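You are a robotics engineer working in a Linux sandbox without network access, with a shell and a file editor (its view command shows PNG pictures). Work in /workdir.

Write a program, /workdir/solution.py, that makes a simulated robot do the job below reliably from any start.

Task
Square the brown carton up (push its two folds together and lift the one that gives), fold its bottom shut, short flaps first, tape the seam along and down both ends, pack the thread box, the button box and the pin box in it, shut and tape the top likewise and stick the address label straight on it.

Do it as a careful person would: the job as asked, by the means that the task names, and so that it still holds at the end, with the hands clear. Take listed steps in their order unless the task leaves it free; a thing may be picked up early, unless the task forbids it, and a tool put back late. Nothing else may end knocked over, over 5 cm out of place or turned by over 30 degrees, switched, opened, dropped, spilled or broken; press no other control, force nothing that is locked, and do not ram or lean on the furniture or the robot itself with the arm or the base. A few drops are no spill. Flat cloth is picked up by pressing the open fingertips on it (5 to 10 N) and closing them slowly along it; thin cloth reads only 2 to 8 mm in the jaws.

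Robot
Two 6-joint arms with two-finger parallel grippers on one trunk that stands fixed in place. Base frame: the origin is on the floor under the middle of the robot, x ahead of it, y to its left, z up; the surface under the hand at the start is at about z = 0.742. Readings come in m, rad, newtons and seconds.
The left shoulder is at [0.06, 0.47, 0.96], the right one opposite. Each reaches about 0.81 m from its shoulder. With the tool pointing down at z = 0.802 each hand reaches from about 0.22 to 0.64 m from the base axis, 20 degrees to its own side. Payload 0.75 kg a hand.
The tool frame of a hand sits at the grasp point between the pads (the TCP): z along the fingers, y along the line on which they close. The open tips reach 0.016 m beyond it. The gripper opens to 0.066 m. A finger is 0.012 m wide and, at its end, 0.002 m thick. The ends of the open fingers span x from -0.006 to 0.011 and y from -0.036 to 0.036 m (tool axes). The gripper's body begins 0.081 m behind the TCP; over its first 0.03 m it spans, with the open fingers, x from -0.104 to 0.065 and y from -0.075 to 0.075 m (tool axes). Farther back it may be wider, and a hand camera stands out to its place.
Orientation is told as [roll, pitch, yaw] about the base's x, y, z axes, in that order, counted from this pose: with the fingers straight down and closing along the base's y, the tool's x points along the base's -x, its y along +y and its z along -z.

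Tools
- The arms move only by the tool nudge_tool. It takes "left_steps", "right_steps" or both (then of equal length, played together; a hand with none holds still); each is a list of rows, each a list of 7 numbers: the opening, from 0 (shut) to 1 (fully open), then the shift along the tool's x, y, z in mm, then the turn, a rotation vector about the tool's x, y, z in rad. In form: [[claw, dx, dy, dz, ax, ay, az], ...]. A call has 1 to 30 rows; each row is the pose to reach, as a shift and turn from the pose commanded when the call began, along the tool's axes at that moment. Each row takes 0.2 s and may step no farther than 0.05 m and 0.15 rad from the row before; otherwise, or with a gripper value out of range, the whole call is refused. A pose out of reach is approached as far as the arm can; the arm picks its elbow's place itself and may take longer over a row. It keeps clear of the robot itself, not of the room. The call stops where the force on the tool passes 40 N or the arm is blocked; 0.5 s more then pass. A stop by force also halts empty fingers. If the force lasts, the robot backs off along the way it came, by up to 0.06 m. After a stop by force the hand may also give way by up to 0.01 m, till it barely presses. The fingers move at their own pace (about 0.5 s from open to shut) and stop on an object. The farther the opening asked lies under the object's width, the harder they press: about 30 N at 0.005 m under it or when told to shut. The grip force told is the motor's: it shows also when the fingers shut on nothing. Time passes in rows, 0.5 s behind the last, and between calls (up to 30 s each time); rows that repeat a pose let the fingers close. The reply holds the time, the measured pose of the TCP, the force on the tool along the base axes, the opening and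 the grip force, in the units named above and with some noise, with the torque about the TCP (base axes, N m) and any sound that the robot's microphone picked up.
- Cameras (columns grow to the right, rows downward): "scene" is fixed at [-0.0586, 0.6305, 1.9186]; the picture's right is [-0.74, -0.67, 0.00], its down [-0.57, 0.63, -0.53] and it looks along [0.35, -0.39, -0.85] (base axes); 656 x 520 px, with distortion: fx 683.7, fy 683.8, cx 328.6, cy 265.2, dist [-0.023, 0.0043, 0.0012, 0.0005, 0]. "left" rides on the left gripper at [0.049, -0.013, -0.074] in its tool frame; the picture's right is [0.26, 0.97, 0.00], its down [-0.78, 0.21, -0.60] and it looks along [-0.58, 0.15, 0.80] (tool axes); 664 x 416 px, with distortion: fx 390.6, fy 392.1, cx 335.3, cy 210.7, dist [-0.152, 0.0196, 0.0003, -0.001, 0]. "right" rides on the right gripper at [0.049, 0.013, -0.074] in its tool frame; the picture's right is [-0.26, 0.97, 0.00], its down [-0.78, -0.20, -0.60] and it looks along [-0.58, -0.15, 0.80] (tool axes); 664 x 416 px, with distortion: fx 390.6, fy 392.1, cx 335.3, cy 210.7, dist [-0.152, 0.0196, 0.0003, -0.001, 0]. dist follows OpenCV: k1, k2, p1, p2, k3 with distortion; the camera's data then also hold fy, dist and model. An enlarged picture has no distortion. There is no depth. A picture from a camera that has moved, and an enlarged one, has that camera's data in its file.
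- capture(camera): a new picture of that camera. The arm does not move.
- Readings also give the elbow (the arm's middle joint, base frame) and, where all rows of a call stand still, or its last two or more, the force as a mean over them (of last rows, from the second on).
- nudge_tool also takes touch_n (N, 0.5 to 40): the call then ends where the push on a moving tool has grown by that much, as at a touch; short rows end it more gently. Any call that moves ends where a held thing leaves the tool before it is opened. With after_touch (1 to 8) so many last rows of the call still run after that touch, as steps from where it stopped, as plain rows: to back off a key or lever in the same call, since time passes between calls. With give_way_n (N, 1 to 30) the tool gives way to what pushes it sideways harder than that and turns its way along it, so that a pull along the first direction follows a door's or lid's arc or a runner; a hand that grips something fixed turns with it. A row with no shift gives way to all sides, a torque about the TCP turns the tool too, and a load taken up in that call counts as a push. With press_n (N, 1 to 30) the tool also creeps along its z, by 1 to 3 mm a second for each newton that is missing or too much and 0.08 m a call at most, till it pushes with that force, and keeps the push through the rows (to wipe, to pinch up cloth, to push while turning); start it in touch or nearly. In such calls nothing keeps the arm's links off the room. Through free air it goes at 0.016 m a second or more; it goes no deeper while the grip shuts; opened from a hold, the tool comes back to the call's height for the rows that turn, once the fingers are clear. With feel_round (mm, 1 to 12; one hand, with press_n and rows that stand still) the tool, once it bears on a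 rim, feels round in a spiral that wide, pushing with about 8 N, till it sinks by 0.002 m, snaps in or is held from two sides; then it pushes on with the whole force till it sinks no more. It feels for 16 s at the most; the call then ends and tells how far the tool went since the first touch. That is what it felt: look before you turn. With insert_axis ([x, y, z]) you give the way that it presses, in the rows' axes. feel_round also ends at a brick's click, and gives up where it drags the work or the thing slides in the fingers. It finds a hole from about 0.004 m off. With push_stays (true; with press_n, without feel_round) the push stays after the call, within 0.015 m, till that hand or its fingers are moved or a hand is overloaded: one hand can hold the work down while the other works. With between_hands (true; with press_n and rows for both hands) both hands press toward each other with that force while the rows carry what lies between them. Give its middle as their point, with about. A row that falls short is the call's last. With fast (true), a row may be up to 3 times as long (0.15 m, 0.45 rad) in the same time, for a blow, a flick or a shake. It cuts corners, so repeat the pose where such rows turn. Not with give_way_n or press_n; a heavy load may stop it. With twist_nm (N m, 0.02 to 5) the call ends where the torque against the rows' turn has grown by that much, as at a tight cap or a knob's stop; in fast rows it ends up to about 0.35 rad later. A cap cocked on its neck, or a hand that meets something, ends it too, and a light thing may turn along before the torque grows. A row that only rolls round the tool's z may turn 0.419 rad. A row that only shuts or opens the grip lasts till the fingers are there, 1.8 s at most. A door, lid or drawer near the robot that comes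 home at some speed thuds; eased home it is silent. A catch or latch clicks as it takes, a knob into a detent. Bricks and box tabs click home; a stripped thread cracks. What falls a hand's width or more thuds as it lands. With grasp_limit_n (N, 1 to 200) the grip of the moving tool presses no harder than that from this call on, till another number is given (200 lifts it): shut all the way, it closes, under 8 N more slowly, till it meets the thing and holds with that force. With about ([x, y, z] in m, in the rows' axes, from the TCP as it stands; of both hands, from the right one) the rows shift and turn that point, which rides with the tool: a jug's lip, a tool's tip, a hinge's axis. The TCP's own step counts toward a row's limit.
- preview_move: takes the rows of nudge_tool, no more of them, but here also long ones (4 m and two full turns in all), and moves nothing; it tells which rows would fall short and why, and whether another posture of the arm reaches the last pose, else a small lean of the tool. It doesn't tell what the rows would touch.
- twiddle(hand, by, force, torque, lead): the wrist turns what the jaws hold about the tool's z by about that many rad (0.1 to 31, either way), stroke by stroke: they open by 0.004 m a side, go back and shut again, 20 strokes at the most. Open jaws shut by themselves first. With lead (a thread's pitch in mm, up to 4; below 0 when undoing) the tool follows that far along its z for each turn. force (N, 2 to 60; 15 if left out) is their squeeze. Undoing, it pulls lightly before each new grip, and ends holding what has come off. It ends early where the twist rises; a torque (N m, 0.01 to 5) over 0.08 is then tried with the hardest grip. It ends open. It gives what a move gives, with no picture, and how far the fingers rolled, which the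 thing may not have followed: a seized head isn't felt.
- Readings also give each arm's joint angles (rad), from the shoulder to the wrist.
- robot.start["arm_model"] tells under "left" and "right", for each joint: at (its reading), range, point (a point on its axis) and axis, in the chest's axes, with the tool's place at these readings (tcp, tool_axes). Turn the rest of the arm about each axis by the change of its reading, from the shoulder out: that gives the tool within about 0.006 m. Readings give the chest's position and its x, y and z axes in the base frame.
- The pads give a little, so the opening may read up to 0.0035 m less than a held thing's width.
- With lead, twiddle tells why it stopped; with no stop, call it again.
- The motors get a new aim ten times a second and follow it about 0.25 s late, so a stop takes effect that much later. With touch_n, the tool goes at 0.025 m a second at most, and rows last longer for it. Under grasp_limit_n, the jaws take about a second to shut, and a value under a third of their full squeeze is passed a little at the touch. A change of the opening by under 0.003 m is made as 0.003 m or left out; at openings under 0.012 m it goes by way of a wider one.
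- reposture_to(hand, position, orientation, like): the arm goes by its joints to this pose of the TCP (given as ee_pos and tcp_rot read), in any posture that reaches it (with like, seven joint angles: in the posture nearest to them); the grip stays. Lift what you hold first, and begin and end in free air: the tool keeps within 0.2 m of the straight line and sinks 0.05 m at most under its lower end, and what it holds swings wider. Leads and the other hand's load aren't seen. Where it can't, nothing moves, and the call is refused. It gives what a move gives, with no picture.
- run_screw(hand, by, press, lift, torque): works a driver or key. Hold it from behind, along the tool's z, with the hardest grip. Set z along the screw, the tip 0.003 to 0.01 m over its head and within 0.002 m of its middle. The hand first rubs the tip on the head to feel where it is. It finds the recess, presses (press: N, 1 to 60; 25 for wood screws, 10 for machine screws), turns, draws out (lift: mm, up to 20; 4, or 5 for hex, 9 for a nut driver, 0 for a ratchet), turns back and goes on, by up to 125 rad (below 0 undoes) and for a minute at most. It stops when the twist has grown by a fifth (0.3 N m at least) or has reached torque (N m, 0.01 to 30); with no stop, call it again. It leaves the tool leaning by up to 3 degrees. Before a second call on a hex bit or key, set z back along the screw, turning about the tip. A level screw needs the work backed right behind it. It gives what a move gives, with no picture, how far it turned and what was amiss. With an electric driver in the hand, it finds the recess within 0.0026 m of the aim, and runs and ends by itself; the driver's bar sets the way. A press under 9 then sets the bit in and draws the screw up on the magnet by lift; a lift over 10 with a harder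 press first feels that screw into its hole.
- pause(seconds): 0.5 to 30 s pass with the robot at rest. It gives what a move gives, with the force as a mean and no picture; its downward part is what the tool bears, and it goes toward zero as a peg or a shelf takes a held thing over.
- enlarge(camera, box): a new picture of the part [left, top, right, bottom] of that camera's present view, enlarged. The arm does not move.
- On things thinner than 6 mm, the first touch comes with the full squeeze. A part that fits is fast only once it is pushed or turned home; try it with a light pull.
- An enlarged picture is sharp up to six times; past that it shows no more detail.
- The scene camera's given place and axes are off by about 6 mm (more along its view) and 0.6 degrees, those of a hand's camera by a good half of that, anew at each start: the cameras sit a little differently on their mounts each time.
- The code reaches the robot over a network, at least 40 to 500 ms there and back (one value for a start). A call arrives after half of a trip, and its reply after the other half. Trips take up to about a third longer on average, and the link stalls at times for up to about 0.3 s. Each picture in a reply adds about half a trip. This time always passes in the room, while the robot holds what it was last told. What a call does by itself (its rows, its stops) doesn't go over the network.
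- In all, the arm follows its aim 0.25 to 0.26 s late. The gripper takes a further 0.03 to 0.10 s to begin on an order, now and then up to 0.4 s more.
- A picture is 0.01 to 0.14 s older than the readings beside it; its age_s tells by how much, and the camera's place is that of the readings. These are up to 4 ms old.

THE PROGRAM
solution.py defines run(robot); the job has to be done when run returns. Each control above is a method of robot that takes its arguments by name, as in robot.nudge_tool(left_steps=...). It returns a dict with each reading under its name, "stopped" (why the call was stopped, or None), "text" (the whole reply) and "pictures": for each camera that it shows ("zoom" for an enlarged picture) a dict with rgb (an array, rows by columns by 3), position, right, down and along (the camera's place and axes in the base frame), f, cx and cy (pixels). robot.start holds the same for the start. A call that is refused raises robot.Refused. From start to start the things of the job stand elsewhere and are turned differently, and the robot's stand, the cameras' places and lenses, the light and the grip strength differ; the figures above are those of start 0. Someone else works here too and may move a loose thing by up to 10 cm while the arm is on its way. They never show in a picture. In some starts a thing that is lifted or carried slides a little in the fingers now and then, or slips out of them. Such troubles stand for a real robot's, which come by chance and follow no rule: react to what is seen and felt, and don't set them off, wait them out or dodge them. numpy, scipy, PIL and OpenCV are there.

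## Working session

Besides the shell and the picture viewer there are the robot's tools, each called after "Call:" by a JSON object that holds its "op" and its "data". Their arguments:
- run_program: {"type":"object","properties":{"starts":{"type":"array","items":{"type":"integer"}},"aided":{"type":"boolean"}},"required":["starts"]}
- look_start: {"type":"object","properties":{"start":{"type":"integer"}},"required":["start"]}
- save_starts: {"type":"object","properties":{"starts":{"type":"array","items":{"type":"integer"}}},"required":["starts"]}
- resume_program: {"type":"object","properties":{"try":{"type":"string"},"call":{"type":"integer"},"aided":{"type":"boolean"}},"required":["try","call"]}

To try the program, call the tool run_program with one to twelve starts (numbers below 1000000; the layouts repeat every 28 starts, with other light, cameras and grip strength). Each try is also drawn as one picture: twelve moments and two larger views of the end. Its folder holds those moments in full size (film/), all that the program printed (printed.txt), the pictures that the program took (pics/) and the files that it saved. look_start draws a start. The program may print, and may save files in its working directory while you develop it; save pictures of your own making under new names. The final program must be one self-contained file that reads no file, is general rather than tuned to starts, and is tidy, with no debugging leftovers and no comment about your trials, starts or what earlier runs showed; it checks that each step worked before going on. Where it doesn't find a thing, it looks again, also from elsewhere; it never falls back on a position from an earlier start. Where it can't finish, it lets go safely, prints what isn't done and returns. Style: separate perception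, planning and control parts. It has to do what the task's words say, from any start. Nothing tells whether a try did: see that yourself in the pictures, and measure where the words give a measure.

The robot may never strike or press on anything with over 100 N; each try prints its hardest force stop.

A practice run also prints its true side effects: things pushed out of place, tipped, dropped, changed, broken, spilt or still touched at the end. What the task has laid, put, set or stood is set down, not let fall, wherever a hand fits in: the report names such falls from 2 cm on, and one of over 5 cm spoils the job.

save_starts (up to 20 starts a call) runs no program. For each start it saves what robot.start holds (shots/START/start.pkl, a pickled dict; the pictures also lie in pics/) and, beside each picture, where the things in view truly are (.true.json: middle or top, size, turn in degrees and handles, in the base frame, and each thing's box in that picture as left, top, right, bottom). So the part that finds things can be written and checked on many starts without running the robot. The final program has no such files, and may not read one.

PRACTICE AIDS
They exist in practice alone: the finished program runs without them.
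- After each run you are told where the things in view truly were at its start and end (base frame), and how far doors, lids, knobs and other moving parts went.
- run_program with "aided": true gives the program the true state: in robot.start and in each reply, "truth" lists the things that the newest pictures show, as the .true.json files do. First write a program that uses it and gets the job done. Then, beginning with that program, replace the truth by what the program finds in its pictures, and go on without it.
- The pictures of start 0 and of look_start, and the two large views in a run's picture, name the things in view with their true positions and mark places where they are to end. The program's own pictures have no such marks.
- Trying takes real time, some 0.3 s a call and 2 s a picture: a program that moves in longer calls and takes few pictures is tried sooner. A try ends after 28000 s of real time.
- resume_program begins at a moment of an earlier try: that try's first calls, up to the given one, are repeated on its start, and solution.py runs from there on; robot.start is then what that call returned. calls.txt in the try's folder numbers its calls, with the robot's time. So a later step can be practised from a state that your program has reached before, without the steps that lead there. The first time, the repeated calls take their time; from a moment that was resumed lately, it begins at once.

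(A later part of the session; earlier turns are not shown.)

Call:
{"op": "run_program", "data": {"starts": [113,114,115,119,120,122,125,126,129,130,131,136]}}

```text
start 113: the program ran to its end; ended at 1312 s after 673 calls; force stops 0; side effects: none; picture: runs/110_start113/film.png
truly, at the start (base frame, m): brown carton middle [0.384, 0.123, 0.744], turned -104.0 degrees; thread box middle [0.326, 0.539, 0.757], turned 128.0 degrees; brown carton inside top [0.343, 0.133, 0.815], turned -104.0 degrees; button box middle [0.416, 0.38, 0.756], turned -155.0 degrees; pin box middle [0.549, 0.357, 0.753], turned -104.0 degrees; address label middle [0.345, -0.204, 0.815], turned -103.0 degrees; brown carton back bottom flap middle [0.27, 0.007, 0.753], turned to 0.0 degrees (shut 90.0, open 0.0); brown carton right bottom flap middle [0.266, -0.023, 0.746], turned to -0.0 degrees (shut 90.0, open 0.0); brown carton back wall middle [0.351, -0.013, 0.753], turned to 178.0 degrees (shut 90.0, open 0.0); brown carton front bottom flap middle [0.303, 0.143, 0.744], turned to 0.0 degrees (shut 90.0, open 0.0); brown carton right wall middle [0.344, -0.042, 0.746], turned to 2.0 degrees (shut 90.0, open 0.0); brown carton left bottom flap middle [0.314, 0.171, 0.75], turned to 0.0 degrees (shut 90.0, open 0.0); brown carton left wall middle [0.391, 0.152, 0.75], turned to 2.0 degrees (shut 90.0, open 0.0); brown carton back top flap middle [0.433, -0.033, 0.753], turned to 0.0 degrees (shut 90.0, open 0.0); brown carton right top flap middle [0.422, -0.061, 0.746], turned to -0.0 degrees (shut 90.0, open 0.0); brown carton front top flap middle [0.466, 0.103, 0.744], turned to 0.0 degrees (shut 90.0, open 0.0)
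truly, at the end (base frame, m): brown carton middle [0.436, 0.052, 0.792], turned -17.0 degrees; address label middle [0.427, 0.013, 0.842], turned -107.0 degrees; label feeder middle [0.377, -0.211, 0.777], turned -103.0 degrees; blue tape gun middle [0.559, -0.276, 0.769], turned 82.0 degrees; brown carton back wall middle [0.396, -0.086, 0.792], turned to 90.5 degrees (shut 90.0, open 0.0)
truly, parts that move: brown carton back bottom flap turns from 90 (shut) to 0 (open) degrees: 0 at the start, -1.5 to 90.3 on the way, 90 at the end; brown carton right bottom flap turns from 90 (shut) to 0 (open) degrees: -0 at the start, -0 to 142.1 on the way, 89.7 at the end; brown carton back wall turns from 90 (shut) to 0 (open) degrees: 178 at the start, 45 to 178 on the way, 90.5 at the end; brown carton front bottom flap turns from 90 (shut) to 0 (open) degrees: 0 at the start, -2 to 90.3 on the way, 90 at the end; brown carton right wall turns from 90 (shut) to 0 (open) degrees: 2 at the start, 2 to 135 on the way, 89.5 at the end; brown carton left bottom flap turns from 90 (shut) to 0 (open) degrees: 0 at the start, 0 to 143.8 on the way, 89.7 at the end; brown carton left wall turns from 90 (shut) to 0 (open) degrees: 2 at the start, 2 to 135 on the way, 89.5 at the end; brown carton back top flap turns from 90 (shut) to 0 (open) degrees: 0 at the start, -8.8 to 90.3 on the way, 90.2 at the end
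Trying again, as a hand was held up.
Trying again, as the tape gun has slipped out of the fingers.
The carton is packed, taped and labelled.

start 114: the program ran to its end; ended at 1338 s after 677 calls; force stops 0; side effects: none; picture: runs/110_start114/film.png
truly, at the start (base frame, m): brown carton middle [0.421, 0.041, 0.744], turned -80.0 degrees; thread box middle [0.337, 0.316, 0.757], turned -84.0 degrees; brown carton inside top [0.38, 0.033, 0.815], turned -80.0 degrees; button box middle [0.55, 0.294, 0.756], turned 119.0 degrees; pin box middle [0.445, 0.33, 0.753], turned -145.0 degrees; address label middle [0.318, -0.278, 0.815], turned -110.0 degrees; brown carton left top flap middle [0.495, 0.084, 0.75], turned to 0.0 degrees (shut 90.0, open 0.0); brown carton left wall middle [0.416, 0.07, 0.75], turned to 2.0 degrees (shut 90.0, open 0.0); brown carton back bottom flap middle [0.363, -0.112, 0.753], turned to 0.0 degrees (shut 90.0, open 0.0); brown carton front top flap middle [0.504, 0.055, 0.744], turned to 0.0 degrees (shut 90.0, open 0.0); brown carton front bottom flap middle [0.339, 0.026, 0.744], turned to 0.0 degrees (shut 90.0, open 0.0); brown carton left bottom flap middle [0.337, 0.057, 0.75], turned to 0.0 degrees (shut 90.0, open 0.0); brown carton back wall middle [0.445, -0.097, 0.753], turned to 178.0 degrees (shut 90.0, open 0.0); label feeder middle [0.349, -0.29, 0.777], turned -110.0 degrees; brown carton back top flap middle [0.528, -0.083, 0.753], turned to 0.0 degrees (shut 90.0, open 0.0); carton leaflet middle [0.779, 0.056, 0.873], turned -96.0 degrees
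truly, at the end (base frame, m): brown carton middle [0.434, 0.0, 0.792], turned -27.0 degrees; address label middle [0.42, -0.038, 0.842], turned -117.0 degrees; label feeder middle [0.349, -0.289, 0.777], turned -110.0 degrees; blue tape gun middle [0.599, -0.37, 0.769], turned 72.0 degrees; brown carton back wall middle [0.37, -0.129, 0.792], turned to 90.8 degrees (shut 90.0, open 0.0); brown carton back top flap middle [0.386, -0.097, 0.84], turned to 90.2 degrees (shut 90.0, open 0.0); brown carton right top flap middle [0.46, -0.095, 0.836], turned to 90.0 degrees (shut 90.0, open 0.0)
truly, parts that move: brown carton left top flap turns from 90 (shut) to 0 (open) degrees: 0 at the start, -0.6 to 139.8 on the way, 90 at the end; brown carton left wall turns from 90 (shut) to 0 (open) degrees: 2 at the start, 1.9 to 135 on the way, 89.2 at the end; brown carton back bottom flap turns from 90 (shut) to 0 (open) degrees: 0 at the start, -0.4 to 90.3 on the way, 90 at the end; brown carton front top flap turns from 90 (shut) to 0 (open) degrees: 0 at the start, -1.6 to 90.3 on the way, 90.3 at the end; brown carton front bottom flap turns from 90 (shut) to 0 (open) degrees: 0 at the start, 0 to 90.3 on the way, 90 at the end; brown carton left bottom flap turns from 90 (shut) to 0 (open) degrees: 0 at the start, 0 to 144 on the way, 89.7 at the end; brown carton back wall turns from 90 (shut) to 0 (open) degrees: 178 at the start, 45 to 178.1 on the way, 90.8 at the end; brown carton back top flap turns from 90 (shut) to 0 (open) degrees: 0 at the start, -10 to 90.3 on the way, 90.2 at the end
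Trying again, as stopped in row 3 (right hand): the arm was blocked; the commanded pose is now the measured one.
Trying again, as a hand was held up.
The carton is packed, taped and labelled.

start 115: the program ran to its end; ended at 1274 s after 610 calls; force stops 0; side effects: none; picture: runs/110_start115/film.png
truly, at the start (base frame, m): brown carton middle [0.391, 0.113, 0.744], turned -76.0 degrees; thread box middle [0.336, 0.301, 0.757], turned 171.0 degrees; brown carton inside top [0.351, 0.102, 0.815], turned -76.0 degrees; button box middle [0.583, 0.303, 0.756], turned -103.0 degrees; pin box middle [0.357, 0.404, 0.753], turned 62.0 degrees; address label middle [0.32, -0.25, 0.815], turned -89.0 degrees; brown carton back bottom flap middle [0.344, -0.043, 0.753], turned to 0.0 degrees (shut 90.0, open 0.0); brown carton back wall middle [0.426, -0.023, 0.753], turned to 178.0 degrees (shut 90.0, open 0.0); brown carton front bottom flap middle [0.31, 0.092, 0.744], turned to 0.0 degrees (shut 90.0, open 0.0); brown carton back top flap middle [0.507, -0.002, 0.753], turned to 0.0 degrees (shut 90.0, open 0.0); brown carton left bottom flap middle [0.307, 0.122, 0.75], turned to 0.0 degrees (shut 90.0, open 0.0); brown carton left wall middle [0.384, 0.142, 0.75], turned to 2.0 degrees (shut 90.0, open 0.0); label feeder middle [0.353, -0.249, 0.777], turned -89.0 degrees; brown carton front top flap middle [0.473, 0.133, 0.744], turned to 0.0 degrees (shut 90.0, open 0.0); brown carton left top flap middle [0.462, 0.162, 0.75], turned to 0.0 degrees (shut 90.0, open 0.0); blue tape gun middle [0.546, -0.357, 0.769], turned 97.0 degrees
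truly, at the end (base frame, m): brown carton middle [0.435, 0.033, 0.792], turned -17.0 degrees; address label middle [0.426, -0.004, 0.843], turned -107.0 degrees; label feeder middle [0.353, -0.249, 0.777], turned -89.0 degrees; blue tape gun middle [0.56, -0.352, 0.769], turned 97.0 degrees; brown carton back wall middle [0.393, -0.105, 0.792], turned to 90.0 degrees (shut 90.0, open 0.0); brown carton back top flap middle [0.404, -0.07, 0.84], turned to 90.2 degrees (shut 90.0, open 0.0)
truly, parts that move: brown carton back bottom flap turns from 90 (shut) to 0 (open) degrees: 0 at the start, 0 to 90.3 on the way, 90 at the end; brown carton back wall turns from 90 (shut) to 0 (open) degrees: 178 at the start, 45 to 178 on the way, 90 at the end; brown carton front bottom flap turns from 90 (shut) to 0 (open) degrees: 0 at the start, 0 to 90.4 on the way, 90 at the end; brown carton back top flap turns from 90 (shut) to 0 (open) degrees: 0 at the start, -1.1 to 90.3 on the way, 90.2 at the end; brown carton left bottom flap turns from 90 (shut) to 0 (open) degrees: 0 at the start, 0 to 144.4 on the way, 89.7 at the end; brown carton left wall turns from 90 (shut) to 0 (open) degrees: 2 at the start, 2 to 135 on the way, 90 at the end; brown carton front top flap turns from 90 (shut) to 0 (open) degrees: 0 at the start, -0.6 to 90.3 on the way, 90.3 at the end; brown carton left top flap turns from 90 (shut) to 0 (open) degrees: 0 at the start, 0 to 139.8 on the way, 90 at the end
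Trying again, as stopped in row 10 (left hand): the held thing left the tool; the commanded pose is now the measured one.
The carton is packed, taped and labelled.

start 119: the program ran to its end; ended at 1509 s after 702 calls; force stops 0; side effects: none; picture: runs/110_start119/film.png
truly, at the start (base frame, m): brown carton middle [0.465, 0.108, 0.744], turned -94.0 degrees; thread box middle [0.414, 0.337, 0.757], turned 65.0 degrees; brown carton inside top [0.423, 0.111, 0.815], turned -94.0 degrees; button box middle [0.624, 0.407, 0.756], turned 104.0 degrees; pin box middle [0.518, 0.317, 0.753], turned -51.0 degrees; address label middle [0.455, -0.252, 0.815], turned -69.0 degrees; brown carton left bottom flap middle [0.387, 0.144, 0.75], turned to 0.0 degrees (shut 90.0, open 0.0); brown carton left wall middle [0.467, 0.138, 0.75], turned to 2.0 degrees (shut 90.0, open 0.0); brown carton front bottom flap middle [0.381, 0.114, 0.744], turned to 0.0 degrees (shut 90.0, open 0.0); brown carton back bottom flap middle [0.372, -0.026, 0.753], turned to 0.0 degrees (shut 90.0, open 0.0); brown carton left top flap middle [0.547, 0.133, 0.75], turned to 0.0 degrees (shut 90.0, open 0.0); brown carton back wall middle [0.456, -0.031, 0.753], turned to 178.0 degrees (shut 90.0, open 0.0); brown carton front top flap middle [0.549, 0.103, 0.744], turned to 0.0 degrees (shut 90.0, open 0.0); brown carton back top flap middle [0.54, -0.037, 0.753], turned to 0.0 degrees (shut 90.0, open 0.0); label feeder middle [0.486, -0.24, 0.777], turned -69.0 degrees
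truly, at the end (base frame, m): brown carton middle [0.496, 0.027, 0.792], turned -21.0 degrees; address label middle [0.488, -0.012, 0.842], turned -111.0 degrees; label feeder middle [0.486, -0.24, 0.777], turned -69.0 degrees; brown carton back wall middle [0.446, -0.108, 0.792], turned to 90.8 degrees (shut 90.0, open 0.0)
truly, parts that move: brown carton left bottom flap turns from 90 (shut) to 0 (open) degrees: 0 at the start, 0 to 144.1 on the way, 89.7 at the end; brown carton left wall turns from 90 (shut) to 0 (open) degrees: 2 at the start, 2 to 135 on the way, 89.2 at the end; brown carton front bottom flap turns from 90 (shut) to 0 (open) degrees: 0 at the start, 0 to 90.3 on the way, 90 at the end; brown carton back bottom flap turns from 90 (shut) to 0 (open) degrees: 0 at the start, 0 to 90.3 on the way, 90 at the end; brown carton left top flap turns from 90 (shut) to 0 (open) degrees: 0 at the start, -1.4 to 139.8 on the way, 90 at the end; brown carton back wall turns from 90 (shut) to 0 (open) degrees: 178 at the start, 45 to 178 on the way, 90.8 at the end; brown carton front top flap turns from 90 (shut) to 0 (open) degrees: 0 at the start, -5.7 to 90.4 on the way, 90.3 at the end; brown carton back top flap turns from 90 (shut) to 0 (open) degrees: 0 at the start, -4.8 to 90.3 on the way, 90.2 at the end
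Trying again, as a hand was held up.
The carton is packed, taped and labelled.

start 120: the program ran to its end; ended at 1197 s after 610 calls; force stops 0; side effects: none; picture: runs/110_start120/film.png
truly, at the start (base frame, m): brown carton middle [0.499, 0.094, 0.744], turned -96.0 degrees; thread box middle [0.404, 0.344, 0.757], turned 79.0 degrees; brown carton inside top [0.457, 0.099, 0.815], turned -96.0 degrees; button box middle [0.617, 0.382, 0.756], turned 168.0 degrees; pin box middle [0.558, 0.301, 0.753], turned -179.0 degrees; address label middle [0.406, -0.274, 0.815], turned -83.0 degrees; brown carton back bottom flap middle [0.401, -0.036, 0.753], turned to 0.0 degrees (shut 90.0, open 0.0); brown carton back wall middle [0.484, -0.045, 0.753], turned to 178.0 degrees (shut 90.0, open 0.0); brown carton front bottom flap middle [0.415, 0.103, 0.744], turned to 0.0 degrees (shut 90.0, open 0.0); brown carton left bottom flap middle [0.422, 0.132, 0.75], turned to 0.0 degrees (shut 90.0, open 0.0); label feeder middle [0.439, -0.27, 0.777], turned -83.0 degrees; brown carton back top flap middle [0.567, -0.054, 0.753], turned to 0.0 degrees (shut 90.0, open 0.0); brown carton left wall middle [0.502, 0.124, 0.75], turned to 2.0 degrees (shut 90.0, open 0.0); brown carton front top flap middle [0.582, 0.085, 0.744], turned to 0.0 degrees (shut 90.0, open 0.0); brown carton left top flap middle [0.581, 0.116, 0.75], turned to 0.0 degrees (shut 90.0, open 0.0)
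truly, at the end (base frame, m): brown carton middle [0.525, -0.019, 0.792], turned -28.0 degrees; address label middle [0.512, -0.057, 0.842], turned -120.0 degrees; label feeder middle [0.439, -0.27, 0.777], turned -83.0 degrees; brown carton back wall middle [0.459, -0.146, 0.792], turned to 90.2 degrees (shut 90.0, open 0.0); brown carton back top flap middle [0.475, -0.115, 0.84], turned to 90.2 degrees (shut 90.0, open 0.0)
truly, parts that move: brown carton back bottom flap turns from 90 (shut) to 0 (open) degrees: 0 at the start, 0 to 90.3 on the way, 90 at the end; brown carton back wall turns from 90 (shut) to 0 (open) degrees: 178 at the start, 45 to 178 on the way, 90.2 at the end; brown carton front bottom flap turns from 90 (shut) to 0 (open) degrees: 0 at the start, 0 to 90.3 on the way, 90 at the end; brown carton left bottom flap turns from 90 (shut) to 0 (open) degrees: 0 at the start, -0.7 to 144.5 on the way, 89.8 at the end; brown carton back top flap turns from 90 (shut) to 0 (open) degrees: 0 at the start, -0.6 to 90.3 on the way, 90.2 at the end; brown carton left wall turns from 90 (shut) to 0 (open) degrees: 2 at the start, 2 to 135 on the way, 89.8 at the end; brown carton front top flap turns from 90 (shut) to 0 (open) degrees: 0 at the start, -0.4 to 90.3 on the way, 90.3 at the end; brown carton left top flap turns from 90 (shut) to 0 (open) degrees: 0 at the start, -7.6 to 138.4 on the way, 90 at the end
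The carton is packed, taped and labelled.

start 122: the program ran to its end; ended at 1617 s after 685 calls; force stops 0; side effects: none; picture: runs/110_start122/film.png
truly, at the start (base frame, m): brown carton middle [0.368, 0.141, 0.744], turned -18.0 degrees; thread box middle [0.389, 0.375, 0.757], turned 1.0 degrees; brown carton inside top [0.355, 0.101, 0.815], turned -18.0 degrees; button box middle [0.543, 0.376, 0.756], turned -103.0 degrees; pin box middle [0.304, 0.492, 0.753], turned -93.0 degrees; address label middle [0.306, -0.234, 0.815], turned -88.0 degrees; brown carton left bottom flap middle [0.315, 0.074, 0.75], turned to 0.0 degrees (shut 90.0, open 0.0); brown carton front bottom flap middle [0.343, 0.062, 0.744], turned to 0.0 degrees (shut 90.0, open 0.0); brown carton left wall middle [0.339, 0.151, 0.75], turned to 2.0 degrees (shut 90.0, open 0.0); brown carton back bottom flap middle [0.476, 0.019, 0.753], turned to 0.0 degrees (shut 90.0, open 0.0); label feeder middle [0.339, -0.233, 0.777], turned -88.0 degrees; brown carton left top flap middle [0.363, 0.227, 0.75], turned to 0.0 degrees (shut 90.0, open 0.0); brown carton back wall middle [0.501, 0.099, 0.753], turned to 178.0 degrees (shut 90.0, open 0.0); brown carton front top flap middle [0.393, 0.221, 0.744], turned to 0.0 degrees (shut 90.0, open 0.0); brown carton back top flap middle [0.527, 0.179, 0.753], turned to 0.0 degrees (shut 90.0, open 0.0); blue tape gun middle [0.584, -0.266, 0.769], turned 93.0 degrees
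truly, at the end (base frame, m): brown carton middle [0.427, 0.04, 0.792], turned -15.0 degrees; address label middle [0.418, 0.004, 0.842], turned -106.0 degrees; label feeder middle [0.339, -0.233, 0.777], turned -88.0 degrees; blue tape gun middle [0.572, -0.258, 0.769], turned 95.0 degrees; cuff block middle [0.585, -0.67, 0.753], turned -8.0 degrees; brown carton back wall middle [0.387, -0.098, 0.792], turned to 89.1 degrees (shut 90.0, open 0.0); brown carton back top flap middle [0.397, -0.064, 0.84], turned to 90.2 degrees (shut 90.0, open 0.0)
truly, parts that move: brown carton left bottom flap turns from 90 (shut) to 0 (open) degrees: 0 at the start, 0 to 144.3 on the way, 89.7 at the end; brown carton front bottom flap turns from 90 (shut) to 0 (open) degrees: 0 at the start, -0.8 to 90.3 on the way, 90 at the end; brown carton left wall turns from 90 (shut) to 0 (open) degrees: 2 at the start, 2 to 135 on the way, 90.9 at the end; brown carton back bottom flap turns from 90 (shut) to 0 (open) degrees: 0 at the start, -0.8 to 90.4 on the way, 90 at the end; brown carton left top flap turns from 90 (shut) to 0 (open) degrees: 0 at the start, -0.7 to 139.9 on the way, 90 at the end; brown carton back wall turns from 90 (shut) to 0 (open) degrees: 178 at the start, 45 to 178 on the way, 89.1 at the end; brown carton front top flap turns from 90 (shut) to 0 (open) degrees: 0 at the start, 0 to 90.3 on the way, 90.3 at the end; brown carton back top flap turns from 90 (shut) to 0 (open) degrees: 0 at the start, -0.6 to 90.3 on the way, 90.2 at the end
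The carton is packed, taped and labelled.

start 125: the program ran to its end; ended at 1509 s after 659 calls; force stops 0; side effects: none; picture: runs/110_start125/film.png
truly, at the start (base frame, m): thread box middle [0.38, 0.367, 0.757], turned -45.0 degrees; brown carton inside top [0.398, 0.106, 0.815], turned 2.0 degrees; button box middle [0.61, 0.355, 0.756], turned -111.0 degrees; pin box middle [0.405, 0.516, 0.753], turned 100.0 degrees; address label middle [0.338, -0.191, 0.815], turned -117.0 degrees; brown carton left bottom flap middle [0.369, 0.067, 0.75], turned to 0.0 degrees (shut 90.0, open 0.0); brown carton front bottom flap middle [0.399, 0.064, 0.744], turned to 0.0 degrees (shut 90.0, open 0.0); label feeder middle [0.368, -0.206, 0.777], turned -117.0 degrees; brown carton left wall middle [0.367, 0.147, 0.75], turned to 2.0 degrees (shut 90.0, open 0.0); brown carton back bottom flap middle [0.539, 0.068, 0.753], turned to 0.0 degrees (shut 90.0, open 0.0); brown carton left top flap middle [0.364, 0.227, 0.75], turned to 0.0 degrees (shut 90.0, open 0.0); brown carton back wall middle [0.536, 0.152, 0.753], turned to 178.0 degrees (shut 90.0, open 0.0); brown carton front top flap middle [0.394, 0.232, 0.744], turned to 0.0 degrees (shut 90.0, open 0.0); brown carton back top flap middle [0.534, 0.236, 0.753], turned to 0.0 degrees (shut 90.0, open 0.0); blue tape gun middle [0.546, -0.3, 0.769], turned 94.0 degrees
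truly, at the end (base frame, m): brown carton middle [0.431, 0.045, 0.792], turned -17.0 degrees; address label middle [0.424, 0.005, 0.842], turned -107.0 degrees; label feeder middle [0.368, -0.206, 0.777], turned -117.0 degrees; blue tape gun middle [0.55, -0.299, 0.769], turned 91.0 degrees; brown carton back wall middle [0.389, -0.093, 0.792], turned to 89.6 degrees (shut 90.0, open 0.0); brown carton back top flap middle [0.399, -0.058, 0.84], turned to 90.2 degrees (shut 90.0, open 0.0)
truly, parts that move: brown carton left bottom flap turns from 90 (shut) to 0 (open) degrees: 0 at the start, 0 to 144.8 on the way, 89.7 at the end; brown carton front bottom flap turns from 90 (shut) to 0 (open) degrees: 0 at the start, 0 to 90.4 on the way, 90 at the end; brown carton left wall turns from 90 (shut) to 0 (open) degrees: 2 at the start, 2 to 135 on the way, 90.4 at the end; brown carton back bottom flap turns from 90 (shut) to 0 (open) degrees: 0 at the start, 0 to 90.3 on the way, 90 at the end; brown carton left top flap turns from 90 (shut) to 0 (open) degrees: 0 at the start, -0.4 to 139.8 on the way, 90 at the end; brown carton back wall turns from 90 (shut) to 0 (open) degrees: 178 at the start, 45 to 178 on the way, 89.6 at the end; brown carton front top flap turns from 90 (shut) to 0 (open) degrees: 0 at the start, -0.1 to 90.3 on the way, 90.3 at the end; brown carton back top flap turns from 90 (shut) to 0 (open) degrees: 0 at the start, -1.4 to 90.3 on the way, 90.2 at the end
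The carton is packed, taped and labelled.

start 126: the program ran to its end; ended at 1264 s after 612 calls; force stops 0; side effects: none; picture: runs/110_start126/film.png
truly, at the start (base frame, m): brown carton middle [0.431, 0.203, 0.744], turned -111.0 degrees; thread box middle [0.326, 0.436, 0.757], turned 5.0 degrees; brown carton inside top [0.392, 0.218, 0.815], turned -111.0 degrees; button box middle [0.516, 0.496, 0.756], turned 72.0 degrees; pin box middle [0.424, 0.561, 0.753], turned -161.0 degrees; address label middle [0.307, -0.17, 0.815], turned -89.0 degrees; brown carton right bottom flap middle [0.295, 0.073, 0.746], turned to -0.0 degrees (shut 90.0, open 0.0); brown carton back bottom flap middle [0.303, 0.103, 0.753], turned to 0.0 degrees (shut 90.0, open 0.0); brown carton right wall middle [0.37, 0.044, 0.746], turned to 2.0 degrees (shut 90.0, open 0.0); brown carton back wall middle [0.381, 0.073, 0.753], turned to 178.0 degrees (shut 90.0, open 0.0); brown carton right top flap middle [0.444, 0.016, 0.746], turned to -0.0 degrees (shut 90.0, open 0.0); brown carton back top flap middle [0.459, 0.042, 0.753], turned to 0.0 degrees (shut 90.0, open 0.0); label feeder middle [0.34, -0.17, 0.777], turned -89.0 degrees; brown carton left bottom flap middle [0.368, 0.26, 0.75], turned to 0.0 degrees (shut 90.0, open 0.0); brown carton front bottom flap middle [0.353, 0.233, 0.744], turned to 0.0 degrees (shut 90.0, open 0.0); brown carton left wall middle [0.442, 0.231, 0.75], turned to 2.0 degrees (shut 90.0, open 0.0)
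truly, at the end (base frame, m): brown carton middle [0.423, 0.054, 0.792], turned -13.0 degrees; address label middle [0.418, 0.014, 0.842], turned -103.0 degrees; label feeder middle [0.34, -0.17, 0.777], turned -90.0 degrees; brown carton back wall middle [0.389, -0.085, 0.792], turned to 89.1 degrees (shut 90.0, open 0.0)
truly, parts that move: brown carton right bottom flap turns from 90 (shut) to 0 (open) degrees: -0 at the start, -0 to 147 on the way, 89.7 at the end; brown carton back bottom flap turns from 90 (shut) to 0 (open) degrees: 0 at the start, 0 to 90.4 on the way, 90.1 at the end; brown carton right wall turns from 90 (shut) to 0 (open) degrees: 2 at the start, 2 to 135 on the way, 90.9 at the end; brown carton back wall turns from 90 (shut) to 0 (open) degrees: 178 at the start, 45 to 178 on the way, 89.1 at the end; brown carton right top flap turns from 90 (shut) to 0 (open) degrees: -0 at the start, -0 to 137.7 on the way, 90 at the end; brown carton back top flap turns from 90 (shut) to 0 (open) degrees: 0 at the start, -0.7 to 90.3 on the way, 90.2 at the end; brown carton left bottom flap turns from 90 (shut) to 0 (open) degrees: 0 at the start, 0 to 144 on the way, 89.7 at the end; brown carton front bottom flap turns from 90 (shut) to 0 (open) degrees: 0 at the start, 0 to 90.3 on the way, 90 at the end
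Trying again, as a hand was held up.
The carton is packed, taped and labelled.

start 129: the program ran to its end; ended at 1486 s after 655 calls; force stops 0; side effects: none; picture: runs/110_start129/film.png
truly, at the start (base frame, m): brown carton middle [0.416, 0.215, 0.744], turned -97.0 degrees; thread box middle [0.35, 0.425, 0.757], turned 0.0 degrees; brown carton inside top [0.374, 0.22, 0.815], turned -97.0 degrees; button box middle [0.457, 0.4, 0.756], turned -73.0 degrees; pin box middle [0.425, 0.546, 0.753], turned 112.0 degrees; address label middle [0.323, -0.18, 0.815], turned -106.0 degrees; brown carton back bottom flap middle [0.317, 0.085, 0.753], turned to 0.0 degrees (shut 90.0, open 0.0); brown carton back wall middle [0.4, 0.076, 0.753], turned to 178.0 degrees (shut 90.0, open 0.0); brown carton back top flap middle [0.483, 0.066, 0.753], turned to 0.0 degrees (shut 90.0, open 0.0); label feeder middle [0.355, -0.189, 0.777], turned -106.0 degrees; brown carton front bottom flap middle [0.333, 0.224, 0.744], turned to 0.0 degrees (shut 90.0, open 0.0); brown carton left bottom flap middle [0.34, 0.254, 0.75], turned to 0.0 degrees (shut 90.0, open 0.0); brown carton left wall middle [0.419, 0.245, 0.75], turned to 2.0 degrees (shut 90.0, open 0.0); brown carton front top flap middle [0.499, 0.205, 0.744], turned to 0.0 degrees (shut 90.0, open 0.0); brown carton left top flap middle [0.499, 0.236, 0.75], turned to 0.0 degrees (shut 90.0, open 0.0); blue tape gun middle [0.613, -0.234, 0.769], turned 107.0 degrees
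truly, at the end (base frame, m): brown carton middle [0.437, 0.05, 0.792], turned -18.0 degrees; address label middle [0.43, 0.008, 0.842], turned -108.0 degrees; label feeder middle [0.355, -0.188, 0.777], turned -106.0 degrees; cuff block middle [0.635, -0.62, 0.753], turned -8.0 degrees; brown carton back wall middle [0.393, -0.087, 0.792], turned to 90.8 degrees (shut 90.0, open 0.0)
truly, parts that move: brown carton back bottom flap turns from 90 (shut) to 0 (open) degrees: 0 at the start, -0.7 to 90.3 on the way, 90 at the end; brown carton back wall turns from 90 (shut) to 0 (open) degrees: 178 at the start, 45 to 178 on the way, 90.8 at the end; brown carton back top flap turns from 90 (shut) to 0 (open) degrees: 0 at the start, -2.3 to 90.3 on the way, 90.2 at the end; brown carton front bottom flap turns from 90 (shut) to 0 (open) degrees: 0 at the start, -0.6 to 90.1 on the way, 90 at the end; brown carton left bottom flap turns from 90 (shut) to 0 (open) degrees: 0 at the start, 0 to 144.5 on the way, 89.7 at the end; brown carton left wall turns from 90 (shut) to 0 (open) degrees: 2 at the start, 2 to 135 on the way, 89.2 at the end; brown carton front top flap turns from 90 (shut) to 0 (open) degrees: 0 at the start, -2.3 to 90.3 on the way, 90.3 at the end; brown carton left top flap turns from 90 (shut) to 0 (open) degrees: 0 at the start, -1.1 to 139.9 on the way, 90 at the end
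Trying again, as a hand was held up.
The carton is packed, taped and labelled.

start 130: the program ran to its end; ended at 1149 s after 583 calls; force stops 0; side effects: none; picture: runs/110_start130/film.png
truly, at the start (base frame, m): brown carton middle [0.424, 0.084, 0.744], turned -54.0 degrees; thread box middle [0.512, 0.438, 0.757], turned 28.0 degrees; brown carton inside top [0.39, 0.059, 0.815], turned -54.0 degrees; button box middle [0.375, 0.289, 0.756], turned -117.0 degrees; pin box middle [0.375, 0.43, 0.753], turned 41.0 degrees; address label middle [0.31, -0.281, 0.815], turned -78.0 degrees; brown carton back bottom flap middle [0.438, -0.079, 0.753], turned to 0.0 degrees (shut 90.0, open 0.0); brown carton front bottom flap middle [0.356, 0.035, 0.744], turned to 0.0 degrees (shut 90.0, open 0.0); brown carton left bottom flap middle [0.342, 0.061, 0.75], turned to 0.0 degrees (shut 90.0, open 0.0); brown carton back wall middle [0.506, -0.03, 0.753], turned to 178.0 degrees (shut 90.0, open 0.0); brown carton left wall middle [0.407, 0.108, 0.75], turned to 2.0 degrees (shut 90.0, open 0.0); label feeder middle [0.343, -0.274, 0.777], turned -78.0 degrees; brown carton left top flap middle [0.471, 0.155, 0.75], turned to 0.0 degrees (shut 90.0, open 0.0); brown carton back top flap middle [0.574, 0.019, 0.753], turned to 0.0 degrees (shut 90.0, open 0.0); brown carton front top flap middle [0.492, 0.133, 0.744], turned to 0.0 degrees (shut 90.0, open 0.0); blue tape gun middle [0.56, -0.338, 0.769], turned 83.0 degrees
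truly, at the end (base frame, m): brown carton middle [0.433, 0.037, 0.792], turned -16.0 degrees; address label middle [0.427, -0.003, 0.842], turned -106.0 degrees; label feeder middle [0.343, -0.274, 0.777], turned -78.0 degrees; blue tape gun middle [0.564, -0.335, 0.769], turned 81.0 degrees; brown carton back wall middle [0.393, -0.102, 0.792], turned to 89.9 degrees (shut 90.0, open 0.0); brown carton back top flap middle [0.403, -0.067, 0.84], turned to 90.2 degrees (shut 90.0, open 0.0)
truly, parts that move: brown carton back bottom flap turns from 90 (shut) to 0 (open) degrees: 0 at the start, -1 to 90.3 on the way, 90 at the end; brown carton front bottom flap turns from 90 (shut) to 0 (open) degrees: 0 at the start, -0.3 to 90.3 on the way, 90 at the end; brown carton left bottom flap turns from 90 (shut) to 0 (open) degrees: 0 at the start, 0 to 144.2 on the way, 89.7 at the end; brown carton back wall turns from 90 (shut) to 0 (open) degrees: 178 at the start, 45 to 178 on the way, 89.9 at the end; brown carton left wall turns from 90 (shut) to 0 (open) degrees: 2 at the start, 2 to 135 on the way, 90.1 at the end; brown carton left top flap turns from 90 (shut) to 0 (open) degrees: 0 at the start, -0.1 to 139.7 on the way, 90 at the end; brown carton back top flap turns from 90 (shut) to 0 (open) degrees: 0 at the start, -2.3 to 90.3 on the way, 90.2 at the end; brown carton front top flap turns from 90 (shut) to 0 (open) degrees: 0 at the start, -0.1 to 90.3 on the way, 90.3 at the end
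The carton is packed, taped and labelled.

start 131: the program ran to its end; ended at 1523 s after 686 calls; force stops 0; side effects: none; picture: runs/110_start131/film.png
truly, at the start (base frame, m): brown carton middle [0.386, 0.088, 0.744], turned -95.0 degrees; thread box middle [0.511, 0.369, 0.757], turned -41.0 degrees; brown carton inside top [0.344, 0.092, 0.815], turned -95.0 degrees; button box middle [0.338, 0.32, 0.756], turned -120.0 degrees; pin box middle [0.307, 0.438, 0.753], turned 114.0 degrees; address label middle [0.319, -0.224, 0.815], turned -109.0 degrees; brown carton back bottom flap middle [0.29, -0.044, 0.753], turned to 0.0 degrees (shut 90.0, open 0.0); brown carton back wall middle [0.373, -0.051, 0.753], turned to 178.0 degrees (shut 90.0, open 0.0); brown carton front bottom flap middle [0.302, 0.096, 0.744], turned to 0.0 degrees (shut 90.0, open 0.0); brown carton left bottom flap middle [0.309, 0.125, 0.75], turned to 0.0 degrees (shut 90.0, open 0.0); brown carton left wall middle [0.388, 0.118, 0.75], turned to 2.0 degrees (shut 90.0, open 0.0); brown carton back top flap middle [0.457, -0.059, 0.753], turned to 0.0 degrees (shut 90.0, open 0.0); brown carton front top flap middle [0.469, 0.081, 0.744], turned to 0.0 degrees (shut 90.0, open 0.0); brown carton left top flap middle [0.468, 0.111, 0.75], turned to 0.0 degrees (shut 90.0, open 0.0); label feeder middle [0.35, -0.235, 0.777], turned -109.0 degrees; blue tape gun middle [0.577, -0.318, 0.769], turned 88.0 degrees
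truly, at the end (base frame, m): brown carton middle [0.441, 0.027, 0.792], turned -16.0 degrees; address label middle [0.437, -0.014, 0.842], turned -107.0 degrees; label feeder middle [0.35, -0.235, 0.777], turned -109.0 degrees; blue tape gun middle [0.579, -0.304, 0.769], turned 88.0 degrees; brown carton back wall middle [0.4, -0.111, 0.792], turned to 90.1 degrees (shut 90.0, open 0.0); brown carton back top flap middle [0.41, -0.077, 0.84], turned to 90.2 degrees (shut 90.0, open 0.0)
truly, parts that move: brown carton back bottom flap turns from 90 (shut) to 0 (open) degrees: 0 at the start, -1.7 to 90.3 on the way, 90 at the end; brown carton back wall turns from 90 (shut) to 0 (open) degrees: 178 at the start, 45 to 178 on the way, 90.1 at the end; brown carton front bottom flap turns from 90 (shut) to 0 (open) degrees: 0 at the start, -1.3 to 90.3 on the way, 90 at the end; brown carton left bottom flap turns from 90 (shut) to 0 (open) degrees: 0 at the start, 0 to 144 on the way, 89.7 at the end; brown carton left wall turns from 90 (shut) to 0 (open) degrees: 2 at the start, 2 to 135 on the way, 89.9 at the end; brown carton back top flap turns from 90 (shut) to 0 (open) degrees: 0 at the start, -2.9 to 90.3 on the way, 90.2 at the end; brown carton front top flap turns from 90 (shut) to 0 (open) degrees: 0 at the start, -0.3 to 90.3 on the way, 90.3 at the end; brown carton left top flap turns from 90 (shut) to 0 (open) degrees: 0 at the start, 0 to 139.8 on the way, 90 at the end
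Trying again, as stopped in row 10 (left hand): the held thing left the tool; the commanded pose is now the measured one.
The carton is packed, taped and labelled.

start 136: the program ran to its end; ended at 1154 s after 509 calls; force stops 0; side effects: none; picture: runs/110_start136/film.png
truly, at the start (base frame, m): brown carton middle [0.467, 0.08, 0.744], turned -95.0 degrees; thread box middle [0.459, 0.338, 0.757], turned -37.0 degrees; brown carton inside top [0.425, 0.083, 0.815], turned -95.0 degrees; button box middle [0.512, 0.441, 0.756], turned -15.0 degrees; pin box middle [0.678, 0.293, 0.753], turned 172.0 degrees; address label middle [0.414, -0.247, 0.815], turned -86.0 degrees; brown carton back bottom flap middle [0.372, -0.053, 0.753], turned to 0.0 degrees (shut 90.0, open 0.0); brown carton right bottom flap middle [0.374, -0.083, 0.746], turned to -0.0 degrees (shut 90.0, open 0.0); brown carton front bottom flap middle [0.383, 0.087, 0.744], turned to 0.0 degrees (shut 90.0, open 0.0); brown carton left bottom flap middle [0.39, 0.116, 0.75], turned to 0.0 degrees (shut 90.0, open 0.0); brown carton back wall middle [0.456, -0.06, 0.753], turned to 178.0 degrees (shut 90.0, open 0.0); brown carton left wall middle [0.469, 0.11, 0.75], turned to 2.0 degrees (shut 90.0, open 0.0); brown carton back top flap middle [0.539, -0.066, 0.753], turned to 0.0 degrees (shut 90.0, open 0.0); label feeder middle [0.447, -0.245, 0.777], turned -86.0 degrees; brown carton right top flap middle [0.533, -0.096, 0.746], turned to -0.0 degrees (shut 90.0, open 0.0); brown carton front top flap middle [0.551, 0.073, 0.744], turned to 0.0 degrees (shut 90.0, open 0.0)
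truly, at the end (base frame, m): brown carton middle [0.517, 0.066, 0.792], turned -113.0 degrees; thread box middle [0.438, 0.029, 0.766], turned 166.0 degrees; button box middle [0.497, 0.146, 0.765], turned -26.0 degrees; pin box middle [0.77, 0.278, 0.753], turned 170.0 degrees; address label middle [0.414, -0.247, 0.815], turned -86.0 degrees; brown carton left top flap middle [0.491, 0.188, 0.872], turned to 0.0 degrees (shut 90.0, open 0.0); brown carton left wall middle [0.491, 0.188, 0.792], turned to 89.5 degrees (shut 90.0, open 0.0); brown carton front top flap middle [0.517, 0.066, 0.876], turned to 0.4 degrees (shut 90.0, open 0.0); brown carton left bottom flap middle [0.477, 0.155, 0.748], turned to 89.9 degrees (shut 90.0, open 0.0); brown carton front bottom flap middle [0.484, 0.08, 0.744], turned to 90.2 degrees (shut 90.0, open 0.0); carton leaflet middle [0.898, -0.017, 0.873], turned -92.0 degrees; brown carton back top flap middle [0.385, 0.122, 0.876], turned to 0.3 degrees (shut 90.0, open 0.0); brown carton back wall middle [0.385, 0.122, 0.792], turned to 90.5 degrees (shut 90.0, open 0.0); brown carton right top flap middle [0.411, 0.0, 0.872], turned to -0.0 degrees (shut 90.0, open 0.0); label feeder middle [0.447, -0.245, 0.777], turned -86.0 degrees; brown carton right wall middle [0.411, 0.0, 0.792], turned to 89.5 degrees (shut 90.0, open 0.0)
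truly, parts that move: brown carton back bottom flap turns from 90 (shut) to 0 (open) degrees: 0 at the start, 0 to 90.3 on the way, 90.3 at the end; brown carton right bottom flap turns from 90 (shut) to 0 (open) degrees: -0 at the start, -0 to 145.3 on the way, 89.9 at the end; brown carton front bottom flap turns from 90 (shut) to 0 (open) degrees: 0 at the start, 0 to 90.3 on the way, 90.2 at the end; brown carton left bottom flap turns from 90 (shut) to 0 (open) degrees: 0 at the start, 0 to 144.3 on the way, 89.9 at the end; brown carton back wall turns from 90 (shut) to 0 (open) degrees: 178 at the start, 45 to 178 on the way, 90.5 at the end; brown carton left wall turns from 90 (shut) to 0 (open) degrees: 2 at the start, 2 to 135 on the way, 89.5 at the end; brown carton back top flap turns from 90 (shut) to 0 (open) degrees: 0 at the start, -0.6 to 3.1 on the way, 0.3 at the end; brown carton right top flap turns from 90 (shut) to 0 (open) degrees: -0 at the start, -0 to -0 on the way, -0 at the end
Trying again, as the left hand cannot reach [0.742 0.284 0.763].
Trying again, as the left hand cannot reach [0.742 0.284 0.763].
Trying again, as the left hand cannot reach [0.742 0.284 0.763].
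Trying again, as the left hand cannot reach [0.742 0.284 0.763].
Trying again, as the left hand cannot reach [0.742 0.284 0.763].
Trying again, as the left hand cannot reach [0.742 0.284 0.763].
Stopped, as the left hand cannot reach [0.742 0.284 0.763]. Not done: packing the boxes, turning it round, shutting its top, taping its top, sticking the label on, tidying up.
```

```bash
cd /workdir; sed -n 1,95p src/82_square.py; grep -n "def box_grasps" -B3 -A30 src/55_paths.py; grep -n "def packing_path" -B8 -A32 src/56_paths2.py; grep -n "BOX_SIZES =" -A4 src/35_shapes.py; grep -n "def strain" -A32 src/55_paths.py
```

```text
def take_box(place, name, along, tilts):
    """Grips a box with the left hand and lifts it off the table."""
    arms, hand = place.arms, place.arms[LEFT]
    for _ in range(6):
        size = box_extent(name, place.things[name])
        paths = box_grasps(place.things[name], size, along, tilts)
        path = easiest(LEFT, paths, place.beside(name))[0]
        place.travel(LEFT, path[0])
        path = last_look(place, name, [place.view(LEFT), place.close_view(path[1].p, 0.12)], path)
        if not path:
            continue
        above, goal = path
        arms.move({LEFT: goal.by(0.03 * Z)})
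        arms.settle(LEFT)
        arms.move({LEFT: goal}, step=0.01)
        arms.grip(LEFT, 0.0, hold=6, grasp_limit_n=12)
        gripped = hand.pose
        with suppress(Stopped):
            arms.move({LEFT: goal.by(0.018 * Z, grip=0.0)}, step=0.008)
        arms.grip(LEFT, 0.0, hold=2)
        if abs(hand.opening - size[1]) < 0.005:
            hand.hold(name, place.things.pop(name).carried(gripped, hand.pose), box_balls(name))
            return
        if hand.opening > 0.012:
            arms.move({LEFT: [goal.by(grip=0.0), goal, goal]}, step=0.008)
        arms.move({LEFT: above}, step=0.015)
        place.tumbled.add(name)
    raise Trouble(f"the {name} could not be picked up")


def set_box_down(place, keep_clear):
    """Sets the box in the left hand down on the table, away from the given balls."""
    arms, hand = place.arms, place.arms[LEFT]
    name = hand.holding
    goal = plan_parking(hand, keep_clear, place.beside(name), place.things["mat"])
    place.travel(LEFT, goal.by(0.018 * Z), room=0.004)
    arms.move({LEFT: goal.by(0.001 * Z)}, step=0.008)
    arms.grip(LEFT, 1.0)
    place.put_down(LEFT)
    arms.shift(LEFT, 0.07 * Z)
    locate(place, name, [place.view(LEFT), place.close_view(goal.p, 0.12)])


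def carton_views(place, radius=0.25):
    middle = place.things[CARTON].edge_points(slice(None)).mean(0)
    return [place.close_view(middle, radius)] + [place.view(side) for side in SIDES]


def slide_flat(place, target):
    """Presses on the flat carton with both hands and slides it toward the target."""
    arms, carton = place.arms, place.things[CARTON]
    paths, end = plan_slide(carton, target, place.fixed(boxes=True), 6)
    for side in SIDES:
        place.rest(side, around(carton.p, 0.2))
    for side, path in paths.items():
        place.travel(side, path[0].by(0.05 * Z, push=ZERO))
    if has_moved(place, CARTON, carton_views(place), 0.01):
        return
    arms.move({side: [path[0].by(0.012 * Z, push=ZERO), path[0]] for side, path in paths.items()},
              step=0.012)
    arms.move(paths, step=0.012, hold=2)
    arms.move({side: [path[-1].by(up * Z, push=ZERO) for up in (0, 0.08)]
               for side, path in paths.items()})
    for side in SIDES:
        place.rest(side, around(carton.p, 0.2))
    place.things[CARTON] = end
    locate(place, CARTON, carton_views(place))


def lay_out(place):
    """Makes room, and slides the flat carton to where both hands can get at its folds."""
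    mat = place.things["mat"]
    for _ in range(14):
        carton = place.things[CARTON]
        target = plan_flat_place(carton, place.fixed(), mat)
        costs = [flat_place_cost(spot, place.fixed(), mat) for spot in (carton, target)]
        print("lay out", carton.p.round(3), heading(carton.u), target.p.round(3), heading(target.u), costs)
        if costs[0] < costs[1] + 0.25:
            target = carton
        needed = room_needed(carton, target)
        in_the_way = [name for name in BOX_SIZES if name in place.things
                      and Obstacles(place.things[name].blocks()).gap(*needed) < 0.008]
        if place.arms[LEFT].holding:
            set_box_down(place, needed)
        elif in_the_way:
            name = max(in_the_way, key=lambda name: place.things[name].p[1])
            take_box(place, name, 0.0, (0, 10, 20))
            set_box_down(place, needed)
        elif target is carton:
            return
        else:
            slide_flat(place, target)
    raise Trouble("the flat carton could not be slid to a place with room to square it up")


208-                     for x in np.linspace(-1, 1, 3) * (length - width) / 2])
209-
210-
211:def box_grasps(box, size, along, tilts):
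212-    """Paths down to a box from either end, to take it so far along from its middle."""
213-    for tilt, sign in itertools.product(tilts, (1, -1)):
214-        ahead = sign * box.R[:, 0]
215-        point = box.p + along * ahead + (size[2] / 2 - 0.016) * Z
216-        R = within_reach(LEFT, point + 0.06 * Z, aimed(heading(ahead), tilt), reach=0.595)
217-        goal = tips_at(point, R, 1.0, ZERO)
218-        yield [goal.by(0.06 * Z), goal]
219-
220-
221-def plan_parking(hand, keep_clear, obstacles, mat):
222-    """A goal at which the hand sets the box that it holds down out of the way."""
223-    box = hand.held.carried(HOME, hand.pose)
224-    up = max((*box.R.T[1:], *-box.R.T[1:]), key=lambda axis: axis[2])
225-    box = box.at(R=rot(np.arccos(min(up[2], 1)) * unit(np.cross(up, Z))) @ box.R)
226-    height = TABLE_Z + box_extent(hand.holding, box)[2] / 2
227-    trials = [box.at(vec(x, y, height), turn(Z, angle) @ box.R)
228-              for x in np.arange(mat.p[0] - 0.09, 0.62, 0.025)
229-              for y in np.arange(0.28, mat.p[1] + 0.54, 0.025) for angle in range(-60, 61, 30)]
230-    trials.sort(key=lambda trial: norm(trial.p - box.p) + 0.1 * np.abs(trial.R[1, 0]))
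231-    for room in (0.04, 0.02):
232-        for trial in trials:
233-            if min(Obstacles(trial.blocks()).gap(*keep_clear) + 0.015,
234-                   obstacles.gap(*footprint(trial))) > room:
235-                R = trial.R @ hand.held.R.T
236-                goal = Goal(trial.p - R @ hand.held.p, R, 1.0, ZERO)
237-                if strain({LEFT: [goal.by(0.05 * Z), goal]}, obstacles) < 0.2:
238-                    return goal._replace(grip=None)
239-    raise Trouble("there is no room to set a box aside")
263-
264-def in_carton(carton, height, pitch, toward):
265-    """The left hand in the open carton, swung so that its tips are toward one end (-1 to 1)."""
266-    R = turn(Z, heading(carton.v)) @ turn(X, -25 * toward) @ aimed(0, pitch)
267-    p = carton.centre + 0.034 * carton.v + 0.05 * toward * carton.u
268-    return Goal(vec(p[0], p[1], height), R, 0.9, ZERO)
269-
270-
271:def packing_path(carton, held, name):
272-    """The left hand's way down into the carton until the box nears the floor, and out again."""
273-    toward, _, pitch, lowest = PACKING[name]
274-    down = in_carton(carton, 0, pitch, toward)
275-    height = max(lowest, FLOOR_Z - held.carried(HOME, down[:2]).corners(0)[:, 2].min())
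276-    way_in = ((1.01, pitch + 15, 0), (0.93, pitch, 0), (0.87, pitch - 5, 0),
277-              (max(0.845, height + 0.015), pitch - 3, 0.3 * toward),
278-              (height + 0.008, pitch, toward), (height, pitch, toward))
279-    way_out = ((height + 0.025, pitch, 0.8 * toward), (0.88, pitch, 0.3 * toward),
280-               (0.95, pitch + 10, 0), (1.0, pitch + 15, 0))
281-    return [[in_carton(carton, *stage)._replace(grip=None) for stage in way]
282-            for way in (way_in, way_out)]
283-
284-
285-# ---- the label: the fingertips' place along and above it, and the fingers' slope ----
286-
287-LABEL_ASIDE, LABEL_PINCH = 0.032, vec(0.015 - LABEL_LENGTH / 2, 0, 0)
288-LABEL_SCOOPING = ((-0.007, 0.04, 1.0), (-0.007, -0.0115, 0.9), (0.0095, -0.0115, 0.7),
289-                  (0.011, -0.002, 0.55), (0.0145, 0.006, 0.4), (0.018, 0.011, 0.25))
290-LABEL_PEELING = ((0.018, 0.011, 0), (0.018, 0.022, 0), (0.027, 0.05, 0), (0.045, 0.08, 0),
291-                 (0.055, 0.13, 0))
292-LABEL_LAYING = ((-0.02, 0.09, 35), (-0.018, 0.052, 35), (-0.026, 0.03, 30), (-0.031, 0.012, 25),
293-                (-0.033, 0.006, 22))
294-LABEL_LEAVING = ((-0.033, 0.01, 22), (-0.078, 0.01, 22), (-0.088, 0.05, 30))
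295-LABEL_MIDDLE, LABEL_ENDS = -0.005, (0.036, -0.038)
296-LABEL_BALLS = np.array([(0.015, 0, 0, 0.04)])
297-PINCHED_LABEL = Thing(LABEL_SHAPE, -LABEL_PINCH, LEVEL).carried(
298-    tips_at(ZERO, aimed(0, 90, -90))[:2], HOME)
299-
300-
301-def laid_label(carton):
302-    return Thing(LABEL_SHAPE, carton.top + carton.R @ vec(0, LABEL_ASIDE, 0.0025), carton.R)
303-
103:BOX_SIZES = {"thread box": vec(0.105, 0.052, 0.034), "button box": vec(0.082, 0.048, 0.032),
104-             "pin box": vec(0.072, 0.044, 0.026)}
105-BOX_SHAPES = {name: box_shape(*size, colour)
106-              for (name, size), colour in zip(BOX_SIZES.items(), ("green", "purple", "red"))}
107-
5:def strain(paths, obstacles, cargo=None, room=0.02):
6-    """0 for paths that are easy and clear when played together, 1 or more if they are not safe."""
7-    margins, balls = [], []
8-    for side, path in paths.items():
9-        q = joint_path(side, np.array([goal.p for goal in path]),
10-                       np.array([goal.R for goal in path]))
11-        if np.isnan(q).any():
12-            return 20.0
13-        balls.append(Chain(side, q).balls(max(goal.grip for goal in path), cargo))
14-        margins += [joint_room(q).min() / 0.15, (q[:, 2].min() - 0.4) / 0.25,
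15-                    (np.abs(q[:, 4]).min() - 0.08) / 0.22, obstacles.gap(*balls[-1]).min() / room]
16-    if len(balls) == 2:
17-        margins.append((gap_between(*balls).min() + 0.004) / 0.015)
18-    return min(20.0, (np.maximum(1 - np.array(margins), 0) ** 2).sum())
19-
20-
21-def both(pairs):
22-    """Turns a list of goals for both hands into a path for each hand."""
23-    return {side: [pair[side] for pair in pairs] for side in SIDES}
24-
25-
26-def easiest(side, paths, obstacles, cargo=None, beside=None, room=0.02):
27-    """The least strained of the paths, which come in order of preference, and its strain.
28-
29-    beside is the path that the other hand follows at the same time.
30-    """
31-    best, least, other = None, np.inf, {OTHER[side]: beside} if beside else {}
32-    for rank, path in enumerate(paths):
33-        if 0.02 * rank >= least:
34-            break
35-        cost = strain({side: path, **other}, obstacles, cargo, room) + 0.02 * rank
36-        if cost < least:
37-            best, least = path, cost
```

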